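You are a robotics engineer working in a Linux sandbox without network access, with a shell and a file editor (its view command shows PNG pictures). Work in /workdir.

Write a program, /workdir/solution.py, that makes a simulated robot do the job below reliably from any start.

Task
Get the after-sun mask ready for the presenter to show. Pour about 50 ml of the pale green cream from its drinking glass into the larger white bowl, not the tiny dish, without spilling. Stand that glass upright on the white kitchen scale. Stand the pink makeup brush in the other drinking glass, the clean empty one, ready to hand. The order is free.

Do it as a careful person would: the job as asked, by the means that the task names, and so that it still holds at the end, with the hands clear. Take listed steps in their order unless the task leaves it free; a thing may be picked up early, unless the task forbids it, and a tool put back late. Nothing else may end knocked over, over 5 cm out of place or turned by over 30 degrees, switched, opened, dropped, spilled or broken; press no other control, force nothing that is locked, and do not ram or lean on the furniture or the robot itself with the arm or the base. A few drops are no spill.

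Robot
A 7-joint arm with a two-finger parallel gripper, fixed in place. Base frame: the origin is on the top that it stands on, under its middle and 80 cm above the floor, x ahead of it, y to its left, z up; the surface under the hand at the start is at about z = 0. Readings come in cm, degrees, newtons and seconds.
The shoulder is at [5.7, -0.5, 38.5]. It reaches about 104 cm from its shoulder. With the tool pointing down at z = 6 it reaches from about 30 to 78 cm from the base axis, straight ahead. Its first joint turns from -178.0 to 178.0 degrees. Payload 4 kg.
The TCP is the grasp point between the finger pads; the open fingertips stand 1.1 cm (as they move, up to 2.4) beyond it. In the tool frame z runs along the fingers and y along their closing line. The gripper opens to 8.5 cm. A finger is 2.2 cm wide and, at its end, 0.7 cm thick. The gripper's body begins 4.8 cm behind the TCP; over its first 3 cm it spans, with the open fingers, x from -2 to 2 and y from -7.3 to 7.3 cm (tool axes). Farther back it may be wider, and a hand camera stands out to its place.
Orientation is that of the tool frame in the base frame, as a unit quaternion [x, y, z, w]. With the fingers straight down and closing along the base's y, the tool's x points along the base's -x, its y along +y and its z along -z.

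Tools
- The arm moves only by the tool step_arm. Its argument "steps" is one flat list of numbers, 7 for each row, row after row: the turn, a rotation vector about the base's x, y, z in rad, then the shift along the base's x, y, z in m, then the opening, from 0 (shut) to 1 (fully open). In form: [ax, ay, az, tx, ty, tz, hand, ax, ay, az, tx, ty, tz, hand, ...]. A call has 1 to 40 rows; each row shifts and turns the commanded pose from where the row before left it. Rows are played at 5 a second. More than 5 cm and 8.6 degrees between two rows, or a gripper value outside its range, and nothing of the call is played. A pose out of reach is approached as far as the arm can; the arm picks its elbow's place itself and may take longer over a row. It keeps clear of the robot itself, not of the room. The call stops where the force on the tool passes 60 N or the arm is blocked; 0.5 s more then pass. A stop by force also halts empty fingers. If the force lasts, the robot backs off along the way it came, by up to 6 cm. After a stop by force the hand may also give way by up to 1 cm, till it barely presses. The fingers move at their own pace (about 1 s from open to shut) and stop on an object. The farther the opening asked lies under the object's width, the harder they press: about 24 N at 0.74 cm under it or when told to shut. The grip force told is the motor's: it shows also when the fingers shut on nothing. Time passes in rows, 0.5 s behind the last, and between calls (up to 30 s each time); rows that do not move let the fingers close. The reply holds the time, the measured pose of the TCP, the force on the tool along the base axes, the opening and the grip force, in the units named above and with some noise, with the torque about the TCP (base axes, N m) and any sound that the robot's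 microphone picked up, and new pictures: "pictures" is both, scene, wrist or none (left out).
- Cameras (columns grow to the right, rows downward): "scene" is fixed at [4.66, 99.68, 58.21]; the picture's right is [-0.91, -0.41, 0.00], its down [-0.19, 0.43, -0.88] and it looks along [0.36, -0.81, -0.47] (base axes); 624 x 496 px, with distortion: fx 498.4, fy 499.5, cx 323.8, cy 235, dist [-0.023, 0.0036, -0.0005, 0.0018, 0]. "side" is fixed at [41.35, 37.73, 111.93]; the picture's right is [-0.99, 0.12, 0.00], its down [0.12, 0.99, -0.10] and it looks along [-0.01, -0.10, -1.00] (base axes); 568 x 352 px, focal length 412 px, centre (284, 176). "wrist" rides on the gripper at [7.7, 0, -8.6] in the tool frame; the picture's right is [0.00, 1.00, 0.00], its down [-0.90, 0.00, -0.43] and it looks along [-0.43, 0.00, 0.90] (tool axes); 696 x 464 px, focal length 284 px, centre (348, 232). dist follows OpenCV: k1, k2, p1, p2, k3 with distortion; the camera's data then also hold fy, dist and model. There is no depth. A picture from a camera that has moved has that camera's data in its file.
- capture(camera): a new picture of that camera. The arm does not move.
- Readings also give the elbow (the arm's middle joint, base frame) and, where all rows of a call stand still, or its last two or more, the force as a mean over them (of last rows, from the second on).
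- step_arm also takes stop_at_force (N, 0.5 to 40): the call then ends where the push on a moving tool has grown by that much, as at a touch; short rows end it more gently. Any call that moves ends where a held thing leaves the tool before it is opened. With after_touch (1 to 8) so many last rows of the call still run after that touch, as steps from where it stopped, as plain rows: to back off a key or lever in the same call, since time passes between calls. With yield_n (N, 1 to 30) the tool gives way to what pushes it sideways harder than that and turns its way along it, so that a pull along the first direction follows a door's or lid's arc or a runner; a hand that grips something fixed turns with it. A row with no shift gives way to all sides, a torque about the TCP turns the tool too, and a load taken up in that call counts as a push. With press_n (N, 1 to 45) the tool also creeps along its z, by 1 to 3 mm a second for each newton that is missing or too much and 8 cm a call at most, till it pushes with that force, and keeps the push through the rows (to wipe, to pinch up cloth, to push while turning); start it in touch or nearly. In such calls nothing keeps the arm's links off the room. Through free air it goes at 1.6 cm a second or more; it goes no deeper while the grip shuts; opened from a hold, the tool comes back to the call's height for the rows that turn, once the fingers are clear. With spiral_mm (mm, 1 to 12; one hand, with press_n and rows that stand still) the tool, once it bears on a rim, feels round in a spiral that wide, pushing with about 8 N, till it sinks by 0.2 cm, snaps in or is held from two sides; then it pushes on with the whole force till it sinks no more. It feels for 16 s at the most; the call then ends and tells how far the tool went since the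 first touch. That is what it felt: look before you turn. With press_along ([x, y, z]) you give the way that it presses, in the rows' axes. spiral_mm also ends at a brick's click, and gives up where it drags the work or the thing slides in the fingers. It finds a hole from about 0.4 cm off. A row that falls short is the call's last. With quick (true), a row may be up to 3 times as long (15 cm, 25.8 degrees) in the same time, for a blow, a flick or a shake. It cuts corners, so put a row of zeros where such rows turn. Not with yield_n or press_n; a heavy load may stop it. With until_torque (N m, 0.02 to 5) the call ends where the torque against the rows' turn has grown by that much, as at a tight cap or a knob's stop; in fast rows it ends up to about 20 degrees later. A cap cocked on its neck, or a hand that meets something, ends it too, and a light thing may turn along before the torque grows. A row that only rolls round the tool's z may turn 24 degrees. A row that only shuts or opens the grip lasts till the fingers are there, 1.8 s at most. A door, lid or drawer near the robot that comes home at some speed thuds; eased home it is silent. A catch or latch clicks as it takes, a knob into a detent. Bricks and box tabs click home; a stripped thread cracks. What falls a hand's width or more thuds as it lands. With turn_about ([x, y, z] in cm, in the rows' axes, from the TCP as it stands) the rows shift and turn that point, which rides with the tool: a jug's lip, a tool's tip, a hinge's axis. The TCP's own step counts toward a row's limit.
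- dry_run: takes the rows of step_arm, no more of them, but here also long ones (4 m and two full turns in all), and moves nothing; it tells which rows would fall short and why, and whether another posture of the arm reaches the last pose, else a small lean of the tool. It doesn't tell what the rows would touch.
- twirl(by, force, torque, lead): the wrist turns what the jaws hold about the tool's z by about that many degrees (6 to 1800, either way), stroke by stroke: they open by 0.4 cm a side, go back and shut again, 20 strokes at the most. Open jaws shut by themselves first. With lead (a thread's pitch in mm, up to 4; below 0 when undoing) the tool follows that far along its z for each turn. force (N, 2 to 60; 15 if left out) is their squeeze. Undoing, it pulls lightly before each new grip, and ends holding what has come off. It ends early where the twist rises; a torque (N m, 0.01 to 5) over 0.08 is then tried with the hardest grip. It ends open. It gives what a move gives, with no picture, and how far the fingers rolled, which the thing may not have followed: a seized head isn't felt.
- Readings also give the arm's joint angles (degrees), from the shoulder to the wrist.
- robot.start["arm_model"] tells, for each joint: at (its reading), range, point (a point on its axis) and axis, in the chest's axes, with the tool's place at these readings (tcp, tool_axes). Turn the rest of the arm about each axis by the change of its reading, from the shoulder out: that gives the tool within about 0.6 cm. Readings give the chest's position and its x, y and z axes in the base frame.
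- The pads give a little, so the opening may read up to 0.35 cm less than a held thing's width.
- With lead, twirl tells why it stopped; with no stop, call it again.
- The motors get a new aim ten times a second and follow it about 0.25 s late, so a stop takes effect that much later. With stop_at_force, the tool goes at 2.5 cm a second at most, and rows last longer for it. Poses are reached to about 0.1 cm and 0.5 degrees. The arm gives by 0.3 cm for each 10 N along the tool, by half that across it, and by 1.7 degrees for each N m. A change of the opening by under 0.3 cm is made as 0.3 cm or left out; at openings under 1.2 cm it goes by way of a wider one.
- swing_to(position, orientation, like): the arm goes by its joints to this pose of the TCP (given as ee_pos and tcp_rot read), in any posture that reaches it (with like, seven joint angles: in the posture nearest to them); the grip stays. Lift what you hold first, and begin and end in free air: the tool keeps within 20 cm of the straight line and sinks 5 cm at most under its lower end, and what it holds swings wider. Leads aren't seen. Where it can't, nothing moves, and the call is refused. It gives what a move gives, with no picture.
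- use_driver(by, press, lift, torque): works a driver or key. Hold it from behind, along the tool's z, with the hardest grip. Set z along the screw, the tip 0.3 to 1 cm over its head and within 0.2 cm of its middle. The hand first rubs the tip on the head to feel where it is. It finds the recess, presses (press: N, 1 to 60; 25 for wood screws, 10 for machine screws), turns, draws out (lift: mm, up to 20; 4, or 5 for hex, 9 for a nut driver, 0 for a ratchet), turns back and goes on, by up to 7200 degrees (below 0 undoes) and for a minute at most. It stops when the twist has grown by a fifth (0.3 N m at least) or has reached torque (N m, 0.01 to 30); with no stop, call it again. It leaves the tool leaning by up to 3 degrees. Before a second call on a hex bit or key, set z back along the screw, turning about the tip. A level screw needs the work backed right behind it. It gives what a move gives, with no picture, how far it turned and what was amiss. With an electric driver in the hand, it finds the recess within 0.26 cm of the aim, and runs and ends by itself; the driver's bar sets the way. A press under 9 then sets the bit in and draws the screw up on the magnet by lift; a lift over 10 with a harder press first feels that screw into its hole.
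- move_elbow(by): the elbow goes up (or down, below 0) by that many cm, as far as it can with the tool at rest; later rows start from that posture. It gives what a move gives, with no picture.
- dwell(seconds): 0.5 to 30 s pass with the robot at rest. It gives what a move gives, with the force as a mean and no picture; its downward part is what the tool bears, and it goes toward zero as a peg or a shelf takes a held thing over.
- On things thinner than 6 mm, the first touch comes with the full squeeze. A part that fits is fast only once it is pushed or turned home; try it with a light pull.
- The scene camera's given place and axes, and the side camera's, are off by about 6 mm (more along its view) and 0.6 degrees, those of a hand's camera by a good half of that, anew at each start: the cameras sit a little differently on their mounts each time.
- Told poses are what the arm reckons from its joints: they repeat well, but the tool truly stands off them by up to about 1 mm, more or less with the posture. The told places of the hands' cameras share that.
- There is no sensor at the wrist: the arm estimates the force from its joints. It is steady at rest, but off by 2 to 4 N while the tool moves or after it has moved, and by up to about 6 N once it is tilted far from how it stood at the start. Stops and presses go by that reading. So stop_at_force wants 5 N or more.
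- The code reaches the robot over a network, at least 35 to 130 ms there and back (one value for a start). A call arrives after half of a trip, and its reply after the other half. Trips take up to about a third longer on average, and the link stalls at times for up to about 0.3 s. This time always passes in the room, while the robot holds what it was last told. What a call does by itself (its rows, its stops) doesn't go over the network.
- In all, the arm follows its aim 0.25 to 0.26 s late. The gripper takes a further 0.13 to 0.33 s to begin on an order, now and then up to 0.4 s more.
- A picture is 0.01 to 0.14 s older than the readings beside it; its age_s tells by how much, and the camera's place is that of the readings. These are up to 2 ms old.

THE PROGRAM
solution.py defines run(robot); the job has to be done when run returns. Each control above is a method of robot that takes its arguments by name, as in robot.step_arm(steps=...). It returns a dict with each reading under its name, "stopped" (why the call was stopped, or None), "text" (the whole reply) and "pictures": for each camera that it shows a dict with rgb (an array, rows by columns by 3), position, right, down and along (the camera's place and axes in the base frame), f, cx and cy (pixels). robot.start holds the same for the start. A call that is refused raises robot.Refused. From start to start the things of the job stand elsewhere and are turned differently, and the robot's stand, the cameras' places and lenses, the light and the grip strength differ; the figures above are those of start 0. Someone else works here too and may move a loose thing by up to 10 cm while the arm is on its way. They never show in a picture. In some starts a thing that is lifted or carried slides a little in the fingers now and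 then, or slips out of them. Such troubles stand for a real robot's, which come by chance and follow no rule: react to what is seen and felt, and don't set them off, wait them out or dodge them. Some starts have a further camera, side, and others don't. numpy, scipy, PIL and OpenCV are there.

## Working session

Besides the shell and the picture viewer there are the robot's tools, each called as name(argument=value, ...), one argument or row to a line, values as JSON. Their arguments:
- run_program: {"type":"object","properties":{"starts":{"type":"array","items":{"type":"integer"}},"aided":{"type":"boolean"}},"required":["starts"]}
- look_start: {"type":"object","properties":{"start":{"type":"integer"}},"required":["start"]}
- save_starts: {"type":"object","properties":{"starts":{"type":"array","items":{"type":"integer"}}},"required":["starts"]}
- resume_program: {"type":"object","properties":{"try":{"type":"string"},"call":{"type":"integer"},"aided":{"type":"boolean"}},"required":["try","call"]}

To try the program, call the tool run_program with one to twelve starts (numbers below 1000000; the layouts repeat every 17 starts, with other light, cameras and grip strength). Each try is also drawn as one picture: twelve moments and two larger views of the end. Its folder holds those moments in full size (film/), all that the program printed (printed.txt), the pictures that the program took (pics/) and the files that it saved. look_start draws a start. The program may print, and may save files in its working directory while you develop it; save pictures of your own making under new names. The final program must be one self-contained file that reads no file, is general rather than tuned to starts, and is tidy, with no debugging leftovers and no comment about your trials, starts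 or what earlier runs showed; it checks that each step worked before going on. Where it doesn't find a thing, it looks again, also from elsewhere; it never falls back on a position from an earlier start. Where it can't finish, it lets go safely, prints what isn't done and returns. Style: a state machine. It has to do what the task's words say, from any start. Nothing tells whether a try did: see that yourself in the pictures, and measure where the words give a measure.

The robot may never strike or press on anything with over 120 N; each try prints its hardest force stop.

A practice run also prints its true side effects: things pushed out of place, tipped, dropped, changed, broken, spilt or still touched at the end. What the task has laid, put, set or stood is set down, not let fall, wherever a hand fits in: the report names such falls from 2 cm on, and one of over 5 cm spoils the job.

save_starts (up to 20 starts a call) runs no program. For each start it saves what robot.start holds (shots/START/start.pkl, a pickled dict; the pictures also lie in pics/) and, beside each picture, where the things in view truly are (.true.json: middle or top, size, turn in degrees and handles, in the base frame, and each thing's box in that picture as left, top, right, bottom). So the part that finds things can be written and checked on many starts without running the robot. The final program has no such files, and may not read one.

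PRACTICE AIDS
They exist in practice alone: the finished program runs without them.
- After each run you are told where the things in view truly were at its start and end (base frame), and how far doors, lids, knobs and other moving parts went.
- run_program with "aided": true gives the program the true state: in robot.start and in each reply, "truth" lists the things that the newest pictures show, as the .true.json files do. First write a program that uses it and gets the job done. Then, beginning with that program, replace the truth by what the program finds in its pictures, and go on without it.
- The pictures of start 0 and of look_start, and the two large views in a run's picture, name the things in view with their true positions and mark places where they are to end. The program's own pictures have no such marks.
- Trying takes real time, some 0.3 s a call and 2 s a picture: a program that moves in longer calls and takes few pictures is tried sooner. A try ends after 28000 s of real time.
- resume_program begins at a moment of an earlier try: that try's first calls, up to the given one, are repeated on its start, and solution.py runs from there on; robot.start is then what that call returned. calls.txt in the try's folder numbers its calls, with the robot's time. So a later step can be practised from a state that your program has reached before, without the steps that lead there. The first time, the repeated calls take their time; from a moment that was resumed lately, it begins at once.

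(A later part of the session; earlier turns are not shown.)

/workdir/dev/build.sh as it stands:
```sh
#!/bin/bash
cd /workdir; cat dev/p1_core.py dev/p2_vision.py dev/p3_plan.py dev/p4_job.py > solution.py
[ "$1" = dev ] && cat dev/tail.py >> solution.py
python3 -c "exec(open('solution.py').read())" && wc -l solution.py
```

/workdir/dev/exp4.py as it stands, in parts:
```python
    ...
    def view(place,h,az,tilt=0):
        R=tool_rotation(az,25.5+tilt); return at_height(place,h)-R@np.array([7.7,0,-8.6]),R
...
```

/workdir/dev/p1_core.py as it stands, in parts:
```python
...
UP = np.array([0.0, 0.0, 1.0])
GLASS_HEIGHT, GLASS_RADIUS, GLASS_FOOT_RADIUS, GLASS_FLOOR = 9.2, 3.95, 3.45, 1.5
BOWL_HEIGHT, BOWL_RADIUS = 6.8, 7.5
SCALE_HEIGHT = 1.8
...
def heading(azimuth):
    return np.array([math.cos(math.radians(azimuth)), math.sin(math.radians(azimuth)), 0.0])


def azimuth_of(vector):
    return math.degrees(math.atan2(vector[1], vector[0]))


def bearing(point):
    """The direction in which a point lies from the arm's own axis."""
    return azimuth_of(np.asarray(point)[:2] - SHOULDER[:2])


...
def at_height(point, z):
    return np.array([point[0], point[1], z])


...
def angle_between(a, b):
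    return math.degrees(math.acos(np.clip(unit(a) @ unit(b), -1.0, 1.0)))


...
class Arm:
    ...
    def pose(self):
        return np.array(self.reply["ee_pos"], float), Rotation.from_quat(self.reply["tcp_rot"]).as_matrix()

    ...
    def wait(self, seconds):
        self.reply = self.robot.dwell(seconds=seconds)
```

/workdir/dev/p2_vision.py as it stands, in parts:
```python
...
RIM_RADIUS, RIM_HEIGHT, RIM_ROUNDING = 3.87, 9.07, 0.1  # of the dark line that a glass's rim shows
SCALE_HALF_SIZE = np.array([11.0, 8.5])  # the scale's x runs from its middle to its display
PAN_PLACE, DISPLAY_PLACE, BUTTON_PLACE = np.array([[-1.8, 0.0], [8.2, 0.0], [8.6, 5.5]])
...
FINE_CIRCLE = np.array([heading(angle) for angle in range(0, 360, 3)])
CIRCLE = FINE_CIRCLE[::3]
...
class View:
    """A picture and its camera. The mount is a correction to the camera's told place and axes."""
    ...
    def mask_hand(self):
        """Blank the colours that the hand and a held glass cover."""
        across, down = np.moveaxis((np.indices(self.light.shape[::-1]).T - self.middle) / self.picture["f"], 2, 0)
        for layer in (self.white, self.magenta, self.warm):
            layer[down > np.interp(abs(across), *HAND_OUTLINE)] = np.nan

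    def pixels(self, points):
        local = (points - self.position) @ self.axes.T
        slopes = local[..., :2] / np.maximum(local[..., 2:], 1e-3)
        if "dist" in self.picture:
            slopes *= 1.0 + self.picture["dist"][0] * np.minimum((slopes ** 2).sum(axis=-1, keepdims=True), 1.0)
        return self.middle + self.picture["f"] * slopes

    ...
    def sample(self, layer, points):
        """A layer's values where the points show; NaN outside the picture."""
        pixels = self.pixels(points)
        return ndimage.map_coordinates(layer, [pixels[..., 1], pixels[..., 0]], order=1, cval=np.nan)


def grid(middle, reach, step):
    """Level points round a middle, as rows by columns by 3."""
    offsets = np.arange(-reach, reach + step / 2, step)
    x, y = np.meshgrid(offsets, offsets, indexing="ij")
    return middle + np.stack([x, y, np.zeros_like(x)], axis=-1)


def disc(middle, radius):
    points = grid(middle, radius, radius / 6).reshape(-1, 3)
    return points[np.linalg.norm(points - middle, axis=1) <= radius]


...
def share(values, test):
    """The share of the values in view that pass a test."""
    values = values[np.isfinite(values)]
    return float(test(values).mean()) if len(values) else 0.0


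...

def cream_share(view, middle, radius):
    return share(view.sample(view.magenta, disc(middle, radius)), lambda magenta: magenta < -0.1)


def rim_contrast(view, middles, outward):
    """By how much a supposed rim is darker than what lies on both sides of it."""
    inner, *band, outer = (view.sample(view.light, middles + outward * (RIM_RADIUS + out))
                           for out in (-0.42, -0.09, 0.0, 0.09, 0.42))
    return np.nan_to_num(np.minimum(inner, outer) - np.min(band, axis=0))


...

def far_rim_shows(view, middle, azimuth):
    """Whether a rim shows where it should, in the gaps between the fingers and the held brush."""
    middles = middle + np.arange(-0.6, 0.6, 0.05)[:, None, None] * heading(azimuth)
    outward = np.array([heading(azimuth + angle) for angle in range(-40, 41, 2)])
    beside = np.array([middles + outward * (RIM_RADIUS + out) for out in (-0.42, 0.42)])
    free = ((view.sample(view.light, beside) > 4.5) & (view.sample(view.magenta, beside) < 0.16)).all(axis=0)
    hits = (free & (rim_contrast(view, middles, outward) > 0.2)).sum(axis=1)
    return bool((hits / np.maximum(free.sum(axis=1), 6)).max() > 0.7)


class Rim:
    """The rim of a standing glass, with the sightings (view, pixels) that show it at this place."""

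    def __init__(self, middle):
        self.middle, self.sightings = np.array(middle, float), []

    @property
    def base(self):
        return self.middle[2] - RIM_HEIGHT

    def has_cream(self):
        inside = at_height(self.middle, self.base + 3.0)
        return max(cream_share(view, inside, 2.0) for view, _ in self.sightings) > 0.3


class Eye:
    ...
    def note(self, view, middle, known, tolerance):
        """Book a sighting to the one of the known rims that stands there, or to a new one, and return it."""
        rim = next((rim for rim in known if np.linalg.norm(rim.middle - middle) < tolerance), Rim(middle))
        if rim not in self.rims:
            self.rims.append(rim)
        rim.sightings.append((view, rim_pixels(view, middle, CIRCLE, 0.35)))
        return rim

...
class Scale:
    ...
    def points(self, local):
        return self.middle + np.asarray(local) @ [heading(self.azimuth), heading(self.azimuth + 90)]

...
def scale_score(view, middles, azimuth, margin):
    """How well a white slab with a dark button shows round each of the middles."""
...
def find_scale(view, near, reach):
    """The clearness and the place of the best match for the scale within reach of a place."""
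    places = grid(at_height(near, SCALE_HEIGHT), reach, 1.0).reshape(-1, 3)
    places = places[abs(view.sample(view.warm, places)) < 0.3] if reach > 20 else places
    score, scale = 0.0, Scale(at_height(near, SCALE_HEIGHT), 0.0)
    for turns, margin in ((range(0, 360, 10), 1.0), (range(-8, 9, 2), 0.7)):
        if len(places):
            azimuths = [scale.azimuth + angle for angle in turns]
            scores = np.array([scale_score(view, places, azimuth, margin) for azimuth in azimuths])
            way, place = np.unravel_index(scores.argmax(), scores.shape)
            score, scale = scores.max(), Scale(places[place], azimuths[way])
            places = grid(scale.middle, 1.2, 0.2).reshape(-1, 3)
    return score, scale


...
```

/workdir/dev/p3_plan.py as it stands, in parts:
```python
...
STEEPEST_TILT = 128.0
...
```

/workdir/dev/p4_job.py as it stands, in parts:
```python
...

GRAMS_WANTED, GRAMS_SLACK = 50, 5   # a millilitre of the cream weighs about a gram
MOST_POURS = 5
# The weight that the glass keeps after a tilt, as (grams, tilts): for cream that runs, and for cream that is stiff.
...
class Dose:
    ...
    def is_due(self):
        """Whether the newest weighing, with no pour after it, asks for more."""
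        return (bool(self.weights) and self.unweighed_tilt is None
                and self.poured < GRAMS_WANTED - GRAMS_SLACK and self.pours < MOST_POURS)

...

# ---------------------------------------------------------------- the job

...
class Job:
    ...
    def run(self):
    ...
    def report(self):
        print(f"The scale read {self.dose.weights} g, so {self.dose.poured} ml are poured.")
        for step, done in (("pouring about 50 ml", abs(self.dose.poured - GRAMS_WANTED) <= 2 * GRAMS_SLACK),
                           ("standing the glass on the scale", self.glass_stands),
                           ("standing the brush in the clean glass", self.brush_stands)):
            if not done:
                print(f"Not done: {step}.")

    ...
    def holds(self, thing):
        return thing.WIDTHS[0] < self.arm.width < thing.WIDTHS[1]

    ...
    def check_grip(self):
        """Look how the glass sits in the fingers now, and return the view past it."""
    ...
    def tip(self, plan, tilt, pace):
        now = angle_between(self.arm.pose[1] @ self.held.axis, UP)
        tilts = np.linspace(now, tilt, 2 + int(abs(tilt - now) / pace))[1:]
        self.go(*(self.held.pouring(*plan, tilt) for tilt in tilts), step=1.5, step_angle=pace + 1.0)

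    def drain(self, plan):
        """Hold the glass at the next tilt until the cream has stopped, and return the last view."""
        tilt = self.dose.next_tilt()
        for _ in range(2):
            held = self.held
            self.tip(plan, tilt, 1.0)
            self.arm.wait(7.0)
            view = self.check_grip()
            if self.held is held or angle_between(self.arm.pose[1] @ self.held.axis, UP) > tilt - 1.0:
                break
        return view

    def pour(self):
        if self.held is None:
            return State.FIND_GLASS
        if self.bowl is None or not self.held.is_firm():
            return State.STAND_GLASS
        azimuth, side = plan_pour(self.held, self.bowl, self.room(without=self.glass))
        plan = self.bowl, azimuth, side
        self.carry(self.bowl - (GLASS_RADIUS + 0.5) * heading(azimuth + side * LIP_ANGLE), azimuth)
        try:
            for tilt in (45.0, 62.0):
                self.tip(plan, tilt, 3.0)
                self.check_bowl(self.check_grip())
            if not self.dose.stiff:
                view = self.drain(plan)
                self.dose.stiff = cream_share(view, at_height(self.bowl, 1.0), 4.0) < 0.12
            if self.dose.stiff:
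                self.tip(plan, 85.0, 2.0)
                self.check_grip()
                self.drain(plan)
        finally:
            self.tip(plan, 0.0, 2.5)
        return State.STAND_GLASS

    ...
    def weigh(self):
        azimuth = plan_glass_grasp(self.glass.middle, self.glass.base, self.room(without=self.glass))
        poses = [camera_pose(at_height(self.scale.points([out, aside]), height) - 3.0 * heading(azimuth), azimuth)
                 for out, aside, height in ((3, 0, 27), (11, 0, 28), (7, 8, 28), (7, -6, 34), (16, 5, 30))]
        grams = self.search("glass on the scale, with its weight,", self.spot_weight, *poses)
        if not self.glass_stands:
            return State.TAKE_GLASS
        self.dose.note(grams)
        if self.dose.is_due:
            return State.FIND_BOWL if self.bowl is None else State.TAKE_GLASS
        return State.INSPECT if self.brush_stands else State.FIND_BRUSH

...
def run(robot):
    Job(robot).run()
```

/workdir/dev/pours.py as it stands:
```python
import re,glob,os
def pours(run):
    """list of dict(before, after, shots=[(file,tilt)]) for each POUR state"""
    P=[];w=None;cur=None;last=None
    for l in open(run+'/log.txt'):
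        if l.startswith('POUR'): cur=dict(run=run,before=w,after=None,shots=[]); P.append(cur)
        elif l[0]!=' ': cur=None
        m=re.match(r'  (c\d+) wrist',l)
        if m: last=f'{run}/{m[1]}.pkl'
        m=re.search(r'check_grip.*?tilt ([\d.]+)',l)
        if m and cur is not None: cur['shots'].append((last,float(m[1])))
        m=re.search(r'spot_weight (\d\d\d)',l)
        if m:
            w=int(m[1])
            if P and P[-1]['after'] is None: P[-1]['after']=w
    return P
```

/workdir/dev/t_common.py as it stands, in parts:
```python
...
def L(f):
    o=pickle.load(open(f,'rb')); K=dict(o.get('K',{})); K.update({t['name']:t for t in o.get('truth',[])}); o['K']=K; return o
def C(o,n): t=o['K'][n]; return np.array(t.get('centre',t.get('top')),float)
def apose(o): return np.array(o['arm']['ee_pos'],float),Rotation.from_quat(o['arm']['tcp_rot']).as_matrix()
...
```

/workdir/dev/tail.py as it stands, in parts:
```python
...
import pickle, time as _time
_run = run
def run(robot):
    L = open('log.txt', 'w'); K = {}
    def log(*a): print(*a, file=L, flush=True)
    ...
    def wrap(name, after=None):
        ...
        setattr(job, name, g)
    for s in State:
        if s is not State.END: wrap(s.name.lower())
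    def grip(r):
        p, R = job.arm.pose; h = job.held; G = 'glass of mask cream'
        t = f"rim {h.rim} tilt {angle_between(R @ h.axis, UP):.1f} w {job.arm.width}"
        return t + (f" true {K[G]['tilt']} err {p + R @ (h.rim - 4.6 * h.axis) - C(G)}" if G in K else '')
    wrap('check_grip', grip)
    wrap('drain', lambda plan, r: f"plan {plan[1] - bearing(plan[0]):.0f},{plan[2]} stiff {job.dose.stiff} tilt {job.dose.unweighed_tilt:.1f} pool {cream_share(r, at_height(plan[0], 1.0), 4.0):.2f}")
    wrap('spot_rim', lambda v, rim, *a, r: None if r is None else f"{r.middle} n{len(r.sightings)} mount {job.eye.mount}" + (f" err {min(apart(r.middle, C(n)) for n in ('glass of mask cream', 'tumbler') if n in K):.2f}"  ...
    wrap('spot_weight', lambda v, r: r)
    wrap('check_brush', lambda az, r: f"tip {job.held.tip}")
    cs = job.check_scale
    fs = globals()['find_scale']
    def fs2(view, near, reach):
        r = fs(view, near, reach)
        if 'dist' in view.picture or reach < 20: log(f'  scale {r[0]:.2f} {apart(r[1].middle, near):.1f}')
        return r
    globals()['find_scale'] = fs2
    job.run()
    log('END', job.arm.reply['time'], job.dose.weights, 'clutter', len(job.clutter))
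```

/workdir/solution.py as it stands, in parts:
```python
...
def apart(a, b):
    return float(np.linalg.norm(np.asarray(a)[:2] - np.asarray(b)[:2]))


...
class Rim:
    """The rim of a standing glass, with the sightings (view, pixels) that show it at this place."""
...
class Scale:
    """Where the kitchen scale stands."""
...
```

```bash
cd /workdir
head -150 runs/012_start14/log.txt | cut -c1-200
```

```text
SURVEY t 0.0 call 0 w 8.53
  1 swing_to 12.6 [43.54, 53.01, 36.94] F [-0.4, -0.5, -0.2] q [66, 48, 0, 46, 26, 85, -86]  19.0s
  c002 wrist
  3 swing_to 20.1 [40.29, 28.7, 36.92] F [-0.1, 1.8, -0.1] q [37, 6, -3, 114, 1, 35, -1]  11.9s
  c004 wrist
  5 swing_to 27.4 [53.04, 19.52, 36.96] F [-0.6, 0.3, 0.4] q [6, 28, -2, 83, -26, 71, 97]  10.7s
  c006 wrist
  c007 scene
  scale 0.88 5.8
TAKE_GLASS t 27.4 call 7 w 8.53
  9 swing_to 42.1 [33.37, 10.46, 28.99] F [-1.5, -0.3, 0.4] q [-20, 41, 1, 112, 141, -86, -18]  15.7s
  c011 wrist
  spot_rim [30.27 17.18  9.07] n5 mount [ 0.29 -0.07 -0.18  0.02  0.02  0.45] err 0.28
  c013 wrist
  spot_rim [30.27 17.18  9.07] n6 mount [ 0.32  0.01 -0.19 -0.07  0.05  0.45] err 0.28
  c015 wrist
  spot_rim [30.25 17.19  9.07] n7 mount [ 0.31  0.03 -0.21 -0.1   0.06  0.41] err 0.26
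  c017 wrist
  c020 wrist
  check_grip rim [ 2.95  0.   -1.37] tilt 0.1 w 7.6 true 0 err [ 0.25 -0.14  0.09]
STAND_GLASS t 60.2 call 20 w 7.6
  c022 wrist
  check_grip rim [ 2.95  0.   -1.37] tilt 0.3 w 7.6 true 1 err [ 0.11 -0.17  0.08]
  c024 scene
  scale 0.88 0.0
  c025 wrist
  check_grip rim [ 2.77  0.13 -0.91] tilt 1.3 w 7.6 true 0 err [ 0.37  0.26 -0.15]
  26 step_arm 74.5 [56.53, 51.51, 7.91] F [-2.3, -0.2, 0.3] q [16, 76, -21, 88, 59, -39, -4] stopped in row 13: the force on the tool changed by as much as was asked; the commanded po 11.6s
WEIGH t 77.9 call 28 w 8.53
  30 swing_to 85.2 [51.84, 49.21, 29.0] F [-1.0, 1.2, 0.2] q [39, 41, -2, 75, -19, 45, 46]  8.5s
  c032 wrist
  scale 0.82 0.8
  spot_rim [56.65 51.8  10.87] n1 mount [ 0.28  0.04 -0.24 -0.09  0.03  0.42] err 0.27
  spot_weight 0
TAKE_GLASS t 86.9 call 32 w 8.53
  35 swing_to 96.8 [54.87, 44.74, 29.03] F [-1.8, -0.3, 1.0] q [21, 44, -2, 105, 72, -48, -33]  11.2s
  c037 wrist
  spot_rim [56.72 51.8  10.87] n2 mount [ 0.29  0.01 -0.24 -0.07  0.06  0.37] err 0.34
  c039 wrist
  spot_rim [56.75 51.8  10.87] n3 mount [ 0.31  0.06 -0.22 -0.13  0.05  0.45] err 0.36
  c041 wrist
  spot_rim [56.76 51.79 10.87] n4 mount [ 0.32  0.08 -0.21 -0.15  0.05  0.47] err 0.37
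  c043 wrist
  c046 wrist
  check_grip rim [ 2.95  0.   -1.37] tilt 0.2 w 7.56 true 0 err [ 0.11 -0.21  0.03]
STAND_GLASS t 114.8 call 46 w 7.56
  c048 wrist
  check_grip rim [ 2.95  0.   -1.37] tilt 0.6 w 7.56 true 1 err [ 0.1  -0.13  0.  ]
  c050 scene
  scale 0.79 1.1
  c051 wrist
  check_grip rim [ 2.95  0.   -1.37] tilt 0.2 w 7.56 true 0 err [ 0.31 -0.12  0.07]
  52 step_arm 124.5 [53.75, 55.09, 7.79] F [-3.2, -1.2, 1.3] q [27, 76, -5, 78, 76, -51, -26] stopped in row 15: the force on the tool changed by as much as was asked; the commanded po 11.3s
WEIGH t 128.0 call 54 w 8.5
  56 swing_to 137.8 [57.32, 45.53, 28.97] F [-0.2, -0.3, 0.2] q [32, 47, 0, 62, -25, 59, 68]  11.1s
  c058 wrist
  scale 1.00 0.6
  spot_rim [53.82 55.27 10.87] n1 mount [ 0.32  0.08 -0.21 -0.15  0.05  0.48] err 0.24
  spot_weight 0
TAKE_GLASS t 139.3 call 58 w 8.5
  61 swing_to 150.1 [53.72, 48.04, 29.02] F [-2.1, -0.9, 2.0] q [22, 48, -1, 92, 89, -55, -44]  12.9s
  c063 wrist
  spot_rim [53.88 55.33 10.87] n2 mount [ 0.32  0.05 -0.21 -0.12  0.06  0.42] err 0.31
  c065 wrist
  spot_rim [53.9  55.35 10.87] n3 mount [ 0.33  0.09 -0.2  -0.16  0.06  0.47] err 0.33
  c067 wrist
  spot_rim [53.92 55.36 10.87] n4 mount [ 0.33  0.11 -0.19 -0.19  0.05  0.49] err 0.35
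  c069 wrist
  c072 wrist
  check_grip rim [ 2.95  0.   -1.37] tilt 0.1 w 7.56 true 0 err [ 0.11 -0.19  0.09]
STAND_GLASS t 167.7 call 72 w 7.56
  c074 wrist
  check_grip rim [ 3.17  0.16 -0.72] tilt 2.1 w 7.52 true 3 err [ 0.42  0.18 -0.17]
  c076 scene
  scale 0.87 0.6
  c077 wrist
  check_grip rim [ 3.17  0.16 -0.72] tilt 0.2 w 7.49 true 3 err [ 0.3   0.11 -0.44]
  78 step_arm 177.9 [56.58, 51.72, 7.5] F [-4.6, -0.5, 0.3] q [26, 75, -4, 88, 55, -54, -12] stopped in row 16: the force on the tool changed by as much as was asked; the commanded po 11.5s
WEIGH t 181.6 call 80 w 8.53
  82 swing_to 189.7 [51.95, 49.53, 28.99] F [-0.2, 0.8, 0.2] q [40, 41, -1, 74, -20, 46, 47]  10.4s
  c084 wrist
  scale 0.98 0.3
  spot_rim [56.64 52.07 10.87] n1 mount [ 0.31  0.12 -0.21 -0.19  0.03  0.5 ] err 0.15
  spot_weight 346
TAKE_GLASS t 191.4 call 84 w 8.53
  87 swing_to 200.9 [54.85, 45.07, 29.0] F [-3.6, -0.5, 0.7] q [21, 44, -3, 105, 71, -48, -32]  8.8s
  c089 wrist
  spot_rim [56.75 52.07 10.87] n2 mount [ 0.33  0.11 -0.21 -0.17  0.06  0.46] err 0.26
  c091 wrist
  spot_rim [56.76 52.07 10.87] n3 mount [ 0.34  0.12 -0.2  -0.19  0.06  0.48] err 0.27
  c093 wrist
  spot_rim [56.77 52.07 10.87] n4 mount [ 0.34  0.13 -0.2  -0.2   0.06  0.5 ] err 0.28
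  c095 wrist
  c098 wrist
  check_grip rim [ 2.95  0.   -1.37] tilt 0.2 w 7.56 true 1 err [ 0.12 -0.1   0.11]
POUR t 218.5 call 98 w 7.56
  c101 wrist
  check_grip rim [ 2.95  0.   -1.37] tilt 44.9 w 7.56 true 45 err [ 0.25 -0.05  0.12]
  c103 wrist
  check_grip rim [ 2.95  0.   -1.37] tilt 61.7 w 7.56 true 62 err [ 0.2  -0.14  0.  ]
  c106 wrist
  check_grip rim [ 2.95  0.   -1.37] tilt 85.3 w 7.56 true 85 err [ 0.2  -0.15  0.  ]
  drain plan 100,1 stiff False tilt 85.0 pool 0.00
  c108 wrist
  check_grip rim [ 2.95  0.   -1.37] tilt 84.9 w 7.56 true 85 err [ 0.2  -0.14  0.03]
  c111 wrist
  check_grip rim [ 2.95  0.   -1.37] tilt 109.8 w 7.56 true 110 err [ 0.16 -0.15 -0.04]
  drain plan 100,1 stiff True tilt 109.8 pool 0.76
STAND_GLASS t 269.6 call 113 w 7.56
  c115 wrist
  check_grip rim [ 3.8   0.18 -0.67] tilt 4.4 w 7.45 true 5 err [ 0.31  0.04 -0.24]
  c117 scene
  scale 0.90 0.7
  c118 wrist
  check_grip rim [ 3.8   0.18 -0.67] tilt 0.0 w 7.45 true 1 err [ 0.4   0.05 -0.21]
  119 step_arm 282.5 [56.79, 51.79, 7.01] F [-2.9, -0.6, 0.5] q [24, 77, -6, 87, 56, -55, -11] stopped in row 15: the force on the tool changed by as much as was asked; the commanded po 8.1s
WEIGH t 286.0 call 121 w 8.5
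  123 swing_to 293.6 [52.01, 49.56, 28.97] F [-1.7, -0.6, 0.6] q [40, 41, 0, 74, -20, 46, 46]  5.5s
  c125 wrist
  scale 0.96 0.2
  spot_rim [56.96 52.34 10.87] n1 mount [ 0.33  0.14 -0.22 -0.2   0.04  0.51] err 0.16
  spot_weight 296
FIND_BRUSH t 295.2 call 125 w 8.5
  127 swing_to 300.4 [48.36, 29.63, 29.04] F [-0.1, 1.1, 0.8] q [34, 19, 0, 117, -1, 13, 1]  3.6s
  c128 wrist
TAKE_BRUSH t 300.4 call 128 w 8.5
  130 swing_to 307.3 [51.44, 35.11, 28.98] F [0.1, -0.5, 0.2] q [42, 42, -2, 68, 12, 72, 78]  5.4s
  c132 wrist
  c134 wrist
  c136 wrist
  c139 wrist
STAND_BRUSH t 326.0 call 140 w 1.87
  dry every row is in reach
  c144 wrist
  check_brush tip [-10.43  -0.1    4.16]
  c146 wrist
  check_brush tip [-10.39  -0.09   4.15]
INSPECT t 343.7 call 149 w 3.49
  151 swing_to 349.0 [56.1, 31.95, 28.99] F [-0.3, 1.6, -0.4] q [32, 27, 0, 118, -2, -12, 2]  4.5s
  c152 wrist
  spot_rim [67.63 39.35  9.07] n6 mount [ 0.27  0.13 -0.24 -0.18  0.01  0.44] err 0.14
  153 swing_to 350.5 [47.34, 42.6, 28.98] F [-1.9, -1.9, 1.9] q [45, 27, -1, 118, -4, -12, 4]  1.9s
  c154 wrist
  spot_rim [56.95 52.36 10.87] n2 mount [ 0.28  0.13 -0.24 -0.18  0.02  0.44] err 0.16
END 350.5 [346, 296] clutter 59
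```

```bash
cd /workdir; cat > /tmp/s1.py <<'E'
exec(open('/workdir/dev/t_common.py').read())
tiles=[]
for n in ('c032','c058'):
    o=L(f'/workdir/runs/012_start14/{n}.pkl'); v=View(o['pictures']['wrist'],o['mount'])
    name=[k for k in o['K'] if 'scale' in k][0]; t=o['K'][name]; print(t)
    s,sc=find_scale(v,C(o,name),14); print(s,sc.middle,sc.azimuth)
    im=np.asarray(o['pictures']['wrist']['rgb']).copy()
    for pts in (sc.points(np.array([[1,1],[1,-1],[-1,-1],[-1,1],[1,1]])*SCALE_HALF_SIZE),sc.points(BUTTON_PLACE+CIRCLE[:,:2])):
        cv2.polylines(im,[v.pixels(pts).astype(np.int32)],False,(255,0,0),1)
    tiles.append(im)
    for az in (sc.azimuth,sc.azimuth+180):
        P=grid(sc.middle,1.2,0.2).reshape(-1,3); print(az,scale_score(v,P,az,0.7).max())
cv2.imwrite('/tmp/m.png',np.hstack(tiles)[...,::-1])
E
python3 /tmp/s1.py
```

```text
{'name': 'kitchen scale pan', 'top': [56.8, 52.1, 1.8], 'size': [14.6, 14.0], 'yaw': -135.0}
0.9796075820922852 [55.6 53.7  1.8] 136.0
136.0 0.9796075820922852
316.0 0.7912566632032394
{'name': 'kitchen scale pan', 'top': [56.8, 52.1, 1.8], 'size': [14.6, 14.0], 'yaw': -135.0}
1.0 [55.6 53.3  1.8] 134.0
134.0 1.0
314.0 0.7056112762540578
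```

View /tmp/m.png

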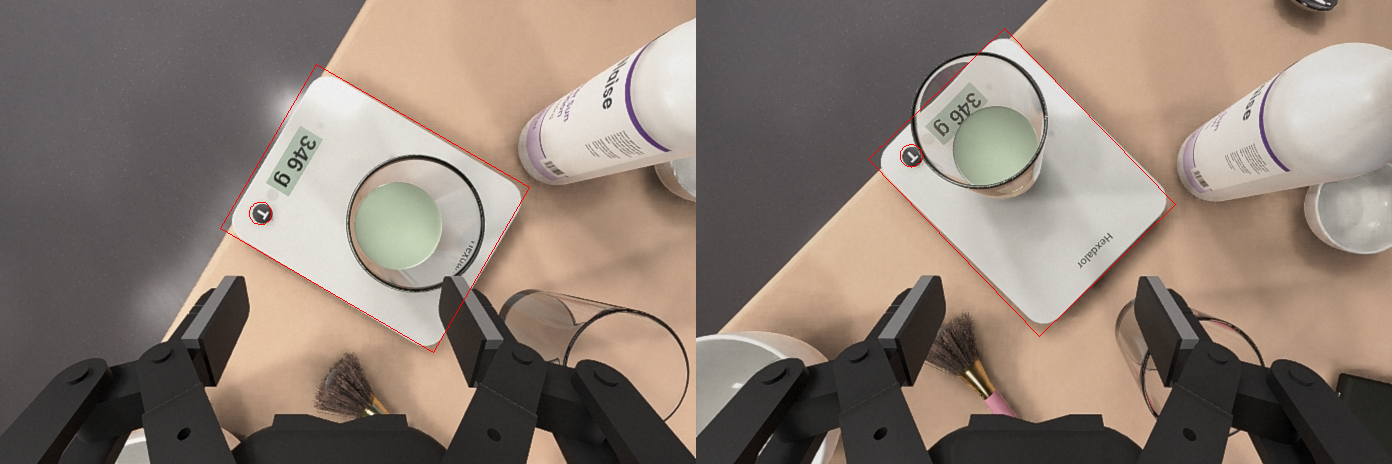

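```bash
cd /workdir; for s in 10 20; do grep -n -B4 -A14 "TROUBLE" runs/012_start$s/log.txt | cut -c1-170; done
```

```text
178-  c192 wrist
179-STAND_BRUSH t 465.2 call 193 w 1.85
180-  dry every row is in reach
181-  c197 wrist
182:  TROUBLE check_brush the clean glass doesn't show under the brush
183:  TROUBLE stand_brush the clean glass doesn't show under the brush
184-FIND_TUMBLER t 475.5 call 198 w 1.85
185-  dry every row is in reach
186-  c202 wrist
187-  spot_rim [60.11 27.52  9.07] n4 mount [ 0.34 -0.07  0.41 -0.04 -0.05  0.25] err 0.09
188-STAND_BRUSH t 478.8 call 202 w 1.65
189-  dry every row is in reach
190-  c206 wrist
191-  check_brush tip [-9.68  0.04  6.1 ]
192-  c208 wrist
193-  check_brush tip [-9.69  0.06  6.09]
194-INSPECT t 495.7 call 211 w 3.53
195-  213 swing_to 501.0 [53.57, 24.17, 28.96] F [2.0, -4.3, -1.1] q [26, 21, 0, 117, 1, 8, 0]  4.2s
196-  c214 wrist
197-  spot_rim [60.07 27.51  9.07] n5 mount [ 0.26 -0.09  0.42 -0.02 -0.1   0.13] err 0.13
76-  c081 wrist
77-STAND_BRUSH t 220.3 call 82 w 1.85
78-  dry every row is in reach
79-  c086 wrist
80:  TROUBLE check_brush the clean glass doesn't show under the brush
81:  TROUBLE stand_brush the clean glass doesn't show under the brush
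82-FIND_TUMBLER t 230.3 call 87 w 1.85
83-  dry every row is in reach
84-  c091 wrist
85-  spot_rim [76.99 46.66  9.07] n3 mount [ 0.19 -0.1   0.52 -0.19 -0.34  0.15] err 0.06
86-STAND_BRUSH t 233.4 call 91 w 1.85
87-  dry every row is in reach
88-  c095 wrist
89-  check_brush tip [-10.32   0.01   4.23]
90-  c097 wrist
91-  check_brush tip [-10.33   0.01   4.2 ]
92-INSPECT t 249.7 call 100 w 3.52
93-  102 swing_to 254.3 [60.93, 36.12, 29.03] F [3.0, 2.4, 2.5] q [32, 34, -1, 114, -1, -24, 2]  4.2s
94-  c103 wrist
95-  spot_rim [76.98 46.65  9.07] n4 mount [ 0.17 -0.12  0.52 -0.17 -0.35  0.12] err 0.05
```

```bash
cd /workdir; cat > /tmp/s2.py <<'E'
exec(open('/workdir/dev/t_common.py').read())
import re
def score(view, middle, azimuth):
    middles = middle + np.arange(-0.6, 0.6, 0.05)[:, None, None] * heading(azimuth)
    outward = np.array([heading(azimuth + angle) for angle in range(-40, 41, 2)])
    beside = np.array([middles + outward * (RIM_RADIUS + out) for out in (-0.42, 0.42)])
    free = ((view.sample(view.light, beside) > 4.5) & (view.sample(view.magenta, beside) < 0.16)).all(axis=0)
    c=rim_contrast(view, middles, outward)
    return [round(float(((free & (c > t)).sum(axis=1) / np.maximum(free.sum(axis=1), 6)).max()),2) for t in (0.2,0.12)], int(free.sum(axis=1).mean())
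tiles=[]
for r in sorted(glob.glob('/workdir/runs/01[12]_start*')):
    lines=open(r+'/log.txt').read().split('\n'); out=[]
    for i,l in enumerate(lines):
        if 'check_brush' in l:
            n=lines[i-1].split()[0]; o=L(f'{r}/{n}.pkl'); v=View(o['pictures']['wrist'],o['mount']); T=at_height(C(o,'tumbler'),RIM_HEIGHT)
            az=azimuth_of(apose(o)[1][:,2]); out.append(score(v,T,az))
            if 'TROUBLE' in l:
                im=np.asarray(o['pictures']['wrist']['rgb']).copy()
                for p in v.pixels(T+RIM_RADIUS*CIRCLE): cv2.circle(im,tuple(p.astype(int)),1,(255,0,0),-1)
                tiles.append(im)
    print(r[-2:],out)
cv2.imwrite('/tmp/m.png',np.hstack(tiles)[...,::-1])
E
python3 /tmp/s2.py
```

```text
t9 [([1.0, 1.0], 8), ([1.0, 1.0], 5)]
10 [([0.5, 0.5], 11), ([0.0, 0.0], 0), ([0.17, 0.17], 5)]
11 [([1.0, 1.0], 6), ([0.67, 1.0], 4)]
12 [([1.0, 1.0], 7), ([0.86, 1.0], 6)]
13 [([0.8, 1.0], 9), ([1.0, 1.0], 5)]
14 [([1.0, 1.0], 7), ([1.0, 1.0], 4)]
15 [([1.0, 1.0], 16), ([1.0, 1.0], 4)]
16 [([0.75, 0.88], 7), ([1.0, 1.0], 5)]
18 [([1.0, 1.0], 5), ([0.83, 1.0], 4)]
19 [([1.0, 1.0], 11), ([1.0, 1.0], 6)]
20 [([0.75, 0.75], 6), ([1.0, 1.0], 6), ([0.67, 0.83], 4)]
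21 [([0.78, 0.78], 8), ([0.83, 1.0], 5)]
34 [([1.0, 1.0], 5), ([0.83, 0.83], 3)]
```

View /tmp/m.png

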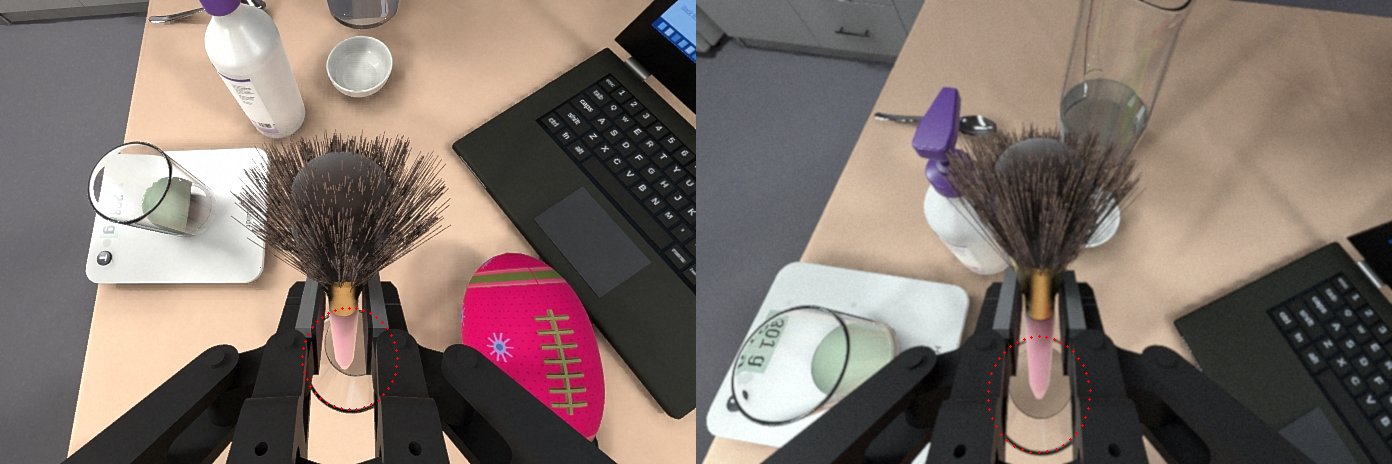

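```bash
cd /workdir; cat > /tmp/s3.py <<'E'
exec(open('/workdir/dev/t_common.py').read())
import re
def score(view, middle, azimuth, both, t=0.2):
    middles = middle + np.arange(-0.6, 0.6, 0.05)[:, None, None] * heading(azimuth)
    outward = np.array([heading(azimuth + angle+k) for angle in range(-40, 41, 2) for k in ((0,180) if both else (0,))])
    beside = np.array([middles + outward * (RIM_RADIUS + out) for out in (-0.42, 0.42)])
    free = ((view.sample(view.light, beside) > 4.5) & (view.sample(view.magenta, beside) < 0.16)).all(axis=0)
    c=rim_contrast(view, middles, outward)
    return round(float(((free & (c > t)).sum(axis=1) / np.maximum(free.sum(axis=1), 6)).max()),2)
rng=np.random.default_rng(0)
FA={(b,t):[] for b in (0,1) for t in (0.2,0.15)}
for r in sorted(glob.glob('/workdir/runs/01[12]_start*')):
    lines=open(r+'/log.txt').read().split('\n'); out=[]
    for i,l in enumerate(lines):
        if 'check_brush' in l:
            n=lines[i-1].split()[0]; o=L(f'{r}/{n}.pkl'); v=View(o['pictures']['wrist'],o['mount']); T=at_height(C(o,'tumbler'),RIM_HEIGHT)
            az=azimuth_of(apose(o)[1][:,2]); out.append([score(v,T,az,b,t) for b,t in FA])
            for k in range(60):
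                d=rng.uniform(1.5,8)*heading(rng.uniform(0,360))
                for b,t in FA: FA[b,t].append(score(v,T+d,az,b,t))
    print(r[-2:],out)
for k,a in FA.items(): print(k,[(th,np.mean(np.array(a)>th).round(3)) for th in (0.5,0.6,0.7)])
E
python3 /tmp/s3.py
```

```text
t9 [[1.0, 1.0, 1.0, 1.0], [1.0, 1.0, 1.0, 1.0]]
10 [[0.5, 0.5, 0.95, 0.95], [0.0, 0.0, 1.0, 1.0], [0.17, 0.17, 1.0, 1.0]]
11 [[1.0, 1.0, 1.0, 1.0], [0.67, 1.0, 0.67, 1.0]]
12 [[1.0, 1.0, 1.0, 1.0], [0.86, 1.0, 0.86, 1.0]]
13 [[0.8, 1.0, 0.8, 1.0], [1.0, 1.0, 1.0, 1.0]]
14 [[1.0, 1.0, 1.0, 1.0], [1.0, 1.0, 1.0, 1.0]]
15 [[1.0, 1.0, 1.0, 1.0], [1.0, 1.0, 1.0, 1.0]]
16 [[0.75, 0.88, 0.96, 0.97], [1.0, 1.0, 1.0, 1.0]]
18 [[1.0, 1.0, 1.0, 1.0], [0.83, 1.0, 0.83, 1.0]]
19 [[1.0, 1.0, 1.0, 1.0], [1.0, 1.0, 1.0, 1.0]]
20 [[0.75, 0.75, 0.95, 0.95], [1.0, 1.0, 0.98, 1.0], [0.67, 0.83, 0.67, 0.83]]
21 [[0.78, 0.78, 0.78, 0.78], [0.83, 1.0, 0.83, 1.0]]
34 [[1.0, 1.0, 1.0, 1.0], [0.83, 0.83, 0.83, 0.83]]
(0, 0.2) [(0.5, np.float64(0.04)), (0.6, np.float64(0.038)), (0.7, np.float64(0.022))]
(0, 0.15) [(0.5, np.float64(0.045)), (0.6, np.float64(0.04)), (0.7, np.float64(0.025))]
(1, 0.2) [(0.5, np.float64(0.044)), (0.6, np.float64(0.04)), (0.7, np.float64(0.027))]
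(1, 0.15) [(0.5, np.float64(0.05)), (0.6, np.float64(0.043)), (0.7, np.float64(0.03))]
```

```bash
cd /workdir; python3 - <<'E'
import re
p='dev/p2_vision.py'; s=open(p).read()
old=s[s.index('def far_rim_shows'):s.index('class Rim:')]
new='''def rim_shows_past_hand(view, middle, azimuth):
    """Whether a rim shows where it should, in the gaps between the fingers and the held brush."""
    middles = middle + np.arange(-0.6, 0.6, 0.05)[:, None, None] * heading(azimuth)
    outward = np.array([side * heading(azimuth + angle) for angle in range(-40, 41, 2) for side in (-1, 1)])
    beside = np.array([middles + outward * (RIM_RADIUS + out) for out in (-0.42, 0.42)])
    free = ((view.sample(view.light, beside) > 4.5) & (view.sample(view.magenta, beside) < 0.16)).all(axis=0)
    hits = (free & (rim_contrast(view, middles, outward) > 0.15)).sum(axis=1)
    return bool((hits / np.maximum(free.sum(axis=1), 6)).max() > 0.7)


'''
s=s.replace(old,new)
s=s.replace('''def cream_share(view, middle, radius):
    return share(view.sample(view.magenta, disc(middle, radius)), lambda magenta: magenta < -0.1)
''','''def cream_share(view, points):
    return share(view.sample(view.magenta, points), lambda magenta: magenta < -0.1)


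def pool_radius(view, bowl):
    """How far the cream has spread from the middle of the bowl."""
    middle = at_height(bowl, BOWL_POOL_HEIGHT)
    return max((radius for radius in np.arange(1.0, 5.0, 0.1)
                if cream_share(view, middle + radius * FINE_CIRCLE) > 0.55), default=0.0)
''')
s=s.replace("max(cream_share(view, inside, 2.0) for view, _ in self.sightings) > 0.3","max(cream_share(view, inside) for view, _ in self.sightings) > 0.3")
s=s.replace("inside = at_height(self.middle, self.base + 3.0)","inside = disc(at_height(self.middle, self.base + 3.0), 2.0)")
s=s.replace("((range(0, 360, 10), 1.0), (range(-8, 9, 2), 0.7))","((range(0, 360, 10), 1.0), ([*range(-8, 9, 2), *range(172, 189, 2)], 0.7))")
open(p,'w').write(s)
p='dev/p1_core.py'; s=open(p).read()
s=s.replace("BOWL_HEIGHT, BOWL_RADIUS = 6.8, 7.5","BOWL_HEIGHT, BOWL_RADIUS, BOWL_POOL_HEIGHT = 6.8, 7.5, 1.5")
open(p,'w').write(s)

p='dev/p4_job.py'; s=open(p).read()
old=s[s.index('GRAMS_WANTED, GRAMS_SLACK'):s.index('# ---------------------------------------------------------------- the job')]
new='''GRAMS_WANTED, GRAMS_SLACK = 50, 10  # a millilitre of the cream weighs about a gram
LEAST_POUR = 15                     # grams: stiff cream doesn't start to flow for less
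MOST_POURS = 5
# The weight that the glass keeps after a tilt, as (grams, tilts): for cream that runs, and for cream that is stiff.
RUNNY_POUR = [300, 305, 310, 325, 342], [85.0, 82.0, 80.0, 76.0, 72.0]
STIFF_POUR = [281, 287, 292, 300, 311, 318], [STEEPEST_TILT, 117.0, 113.0, 106.5, 100.0, 97.5]


class Dose:
    """Keeps account of the weighings and the tilts, and tells how far to tip the glass next."""

    def __init__(self):
        self.weights, self.tilts = [], []
        self.is_weighed = False

    @property
    def poured(self):
        return self.weights[0] - self.weights[-1] if self.weights else 0

    @property
    def is_due(self):
        """Whether a further pour would come closer to the amount wanted, going by a weighing that still holds."""
        return self.is_weighed and self.poured < GRAMS_WANTED - LEAST_POUR / 2 and len(self.tilts) < MOST_POURS

    @property
    def runny_grams(self):
        """What to pour if the cream runs. The last of it clings, so a low glass takes two halves."""
        is_enough = self.weights[0] - RUNNY_POUR[0][0] > GRAMS_WANTED - 4
        return GRAMS_WANTED if is_enough else GRAMS_WANTED / 2

    @property
    def runny_tilt(self):
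        return np.interp(self.weights[0] - self.runny_grams, *RUNNY_POUR)

    @property
    def stiff_tilt(self):
        tilt = np.interp(min(self.weights[0] - GRAMS_WANTED, self.weights[-1] - LEAST_POUR), *STIFF_POUR)
        return min(max(tilt, self.tilts[-1] + 4.0), STEEPEST_TILT)


'''
s=s.replace(old,new)
s=s.replace("abs(self.dose.poured - GRAMS_WANTED) <= 2 * GRAMS_SLACK","abs(self.dose.poured - GRAMS_WANTED) <= GRAMS_SLACK")
old=s[s.index('    def drain(self, plan):'):s.index('    def pour(self):')]
new='''    def drain(self, plan, tilt):
        """Hold the glass at a tilt until the cream has stopped, and return the last view."""
        self.dose.tilts.append(tilt)
        self.dose.is_weighed = False
        for _ in range(2):
            held = self.held
            self.tip(plan, tilt, 1.0)
            self.arm.wait(7.0)
            view = self.check_grip()
            if self.held is held or angle_between(self.arm.pose[1] @ self.held.axis, UP) > tilt - 1.0:
                break
        return view

    def has_run_out(self, plan):
        """Tip the glass as far as runny cream needs, and see by the pool in the bowl whether that was enough."""
        view = self.drain(plan, self.dose.runny_tilt)
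        return pool_radius(view, self.bowl) > math.sqrt(self.dose.runny_grams) / 2

'''
s=s.replace(old,new)
old=s[s.index('            if not self.dose.stiff:\n                view'):s.index('        finally:\n            self.tip(plan, 0.0')]
new='''            if self.dose.tilts or not self.has_run_out(plan):
                self.tip(plan, 85.0, 2.0)
                self.check_grip()
                self.drain(plan, self.dose.stiff_tilt)
'''
s=s.replace(old,new)
s=s.replace("        self.dose.note(grams)\n","        self.dose.weights.append(grams)\n        self.dose.is_weighed = True\n")
s=s.replace("far_rim_shows","rim_shows_past_hand")
s=s.replace("MOST_POURS = 5","MOST_TILTS = 6").replace("< MOST_POURS","< MOST_TILTS")
open(p,'w').write(s)
p='dev/tail.py'; s=open(p).read()
old=s[s.index("    wrap('drain'"):s.index("    wrap('spot_rim'")]
s=s.replace(old,'''    wrap('drain', lambda plan, tilt, r: f"plan {plan[1] - bearing(plan[0]):.0f},{plan[2]} tilt {tilt:.1f} pool {pool_radius(r, plan[0]):.2f}")\n''')
open(p,'w').write(s)
E
cat > /tmp/p4.py <<'E'
exec(open('/workdir/dev/t_common.py').read()); exec(open('/workdir/dev/pours.py').read())
for r in sorted(glob.glob('/workdir/runs/01[12]_start*')):
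    P=pours(r); m0=P[0]['before']
    for p in P[:2]:
        f,t=p['shots'][2]; o=L(f); v=View(o['pictures']['wrist'],o['mount']); v.mask_hand()
        b=C(o,'mixing bowl')
        print(r[-2:],f"{m0-p['after']:3d} t{t:3.0f} n{len(p['shots'])}",[round(float(pool_radius(v,b+d)),1) for d in (0,*[0.3*heading(a) for a in (0,90,180,270)])])
E
python3 /tmp/p4.py; cat dev/build.sh
```

```text
t9  47 t 85 n3 [4.3, 4.1, 4.1, 4.4, 4.4]
10  10 t 85 n3 [2.5, 2.5, 2.4, 2.5, 2.6]
10  33 t 97 n3 [3.9, 3.9, 3.7, 3.9, 4.1]
11  13 t 80 n3 [2.2, 2.2, 2.1, 2.3, 2.4]
11  61 t 89 n3 [4.4, 4.6, 4.3, 4.4, 4.5]
12   7 t 86 n3 [1.9, 1.9, 1.8, 2.0, 2.0]
12  30 t 98 n3 [3.5, 3.3, 3.2, 3.4, 3.6]
13  51 t 85 n5 [0.0, 0.0, 0.0, 0.0, 0.0]
14  50 t 85 n5 [0.0, 0.0, 0.0, 0.0, 0.0]
15  51 t 85 n5 [0.0, 0.0, 0.0, 0.0, 0.0]
16   6 t 85 n3 [2.7, 2.7, 2.5, 2.6, 2.8]
16  34 t 98 n3 [4.2, 4.2, 3.9, 4.1, 4.3]
18  43 t 85 n3 [4.0, 4.0, 3.9, 4.1, 4.2]
18  43 t 85 n4 [3.9, 3.9, 3.7, 4.0, 4.1]
19  52 t 80 n3 [4.0, 3.9, 3.8, 3.9, 4.1]
20  47 t 85 n3 [4.1, 4.0, 3.9, 4.2, 4.2]
21  49 t 85 n5 [0.0, 0.0, 0.0, 0.0, 0.0]
34  13 t 79 n3 [2.1, 2.1, 2.1, 2.2, 2.2]
34  28 t 87 n3 [3.5, 3.5, 3.4, 3.6, 3.8]
#!/bin/bash
cd /workdir; cat dev/p1_core.py dev/p2_vision.py dev/p3_plan.py dev/p4_job.py > solution.py
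[ "$1" = dev ] && cat dev/tail.py >> solution.py
python3 -c "exec(open('solution.py').read())" && wc -l solution.py
```

```bash
cd /workdir; sed -i 's|> math.sqrt(self.dose.runny_grams) / 2|> 0.47 * math.sqrt(self.dose.runny_grams)|' dev/p4_job.py
python3 - <<'E'
p='dev/tail.py'; s=open(p).read()
s=s.replace("    job.run()\n","""    if FAKE:
        rng = np.random.default_rng(int(abs(robot.start['ee_pos'][0] * 1000 + robot.start['joint angles'][0] * 10)))
        sv = job.survey
        def sv2():
            r = sv()
            def off(p):
                for k in range(200):
                    d = rng.uniform(4, 9) * heading(rng.uniform(0, 360))
                    others = [C(n) for n in K if apart(C(n), p) > 4 and K[n].get('size', [0, 0, 0])[-1] > 3]
                    if all(apart(p + d, q) > 13 - k / 30 for q in others): break
                log('  FAKE', p, d); return d
            job.bowl = job.bowl + off(job.bowl)
            job.tumbler = Rim(job.tumbler.middle + off(job.tumbler.middle))
            job.scale = Scale(job.scale.middle + off(job.scale.middle), job.scale.azimuth)
            return r
        job.survey = sv2
    job.run()
""")
s=s.replace("_run = run\n","FAKE = False\n")
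open(p,'w').write(s)
E
dev/build.sh dev; sed -i 's/^FAKE = False/FAKE = True/' solution.py
```

```text
1382 solution.py
```

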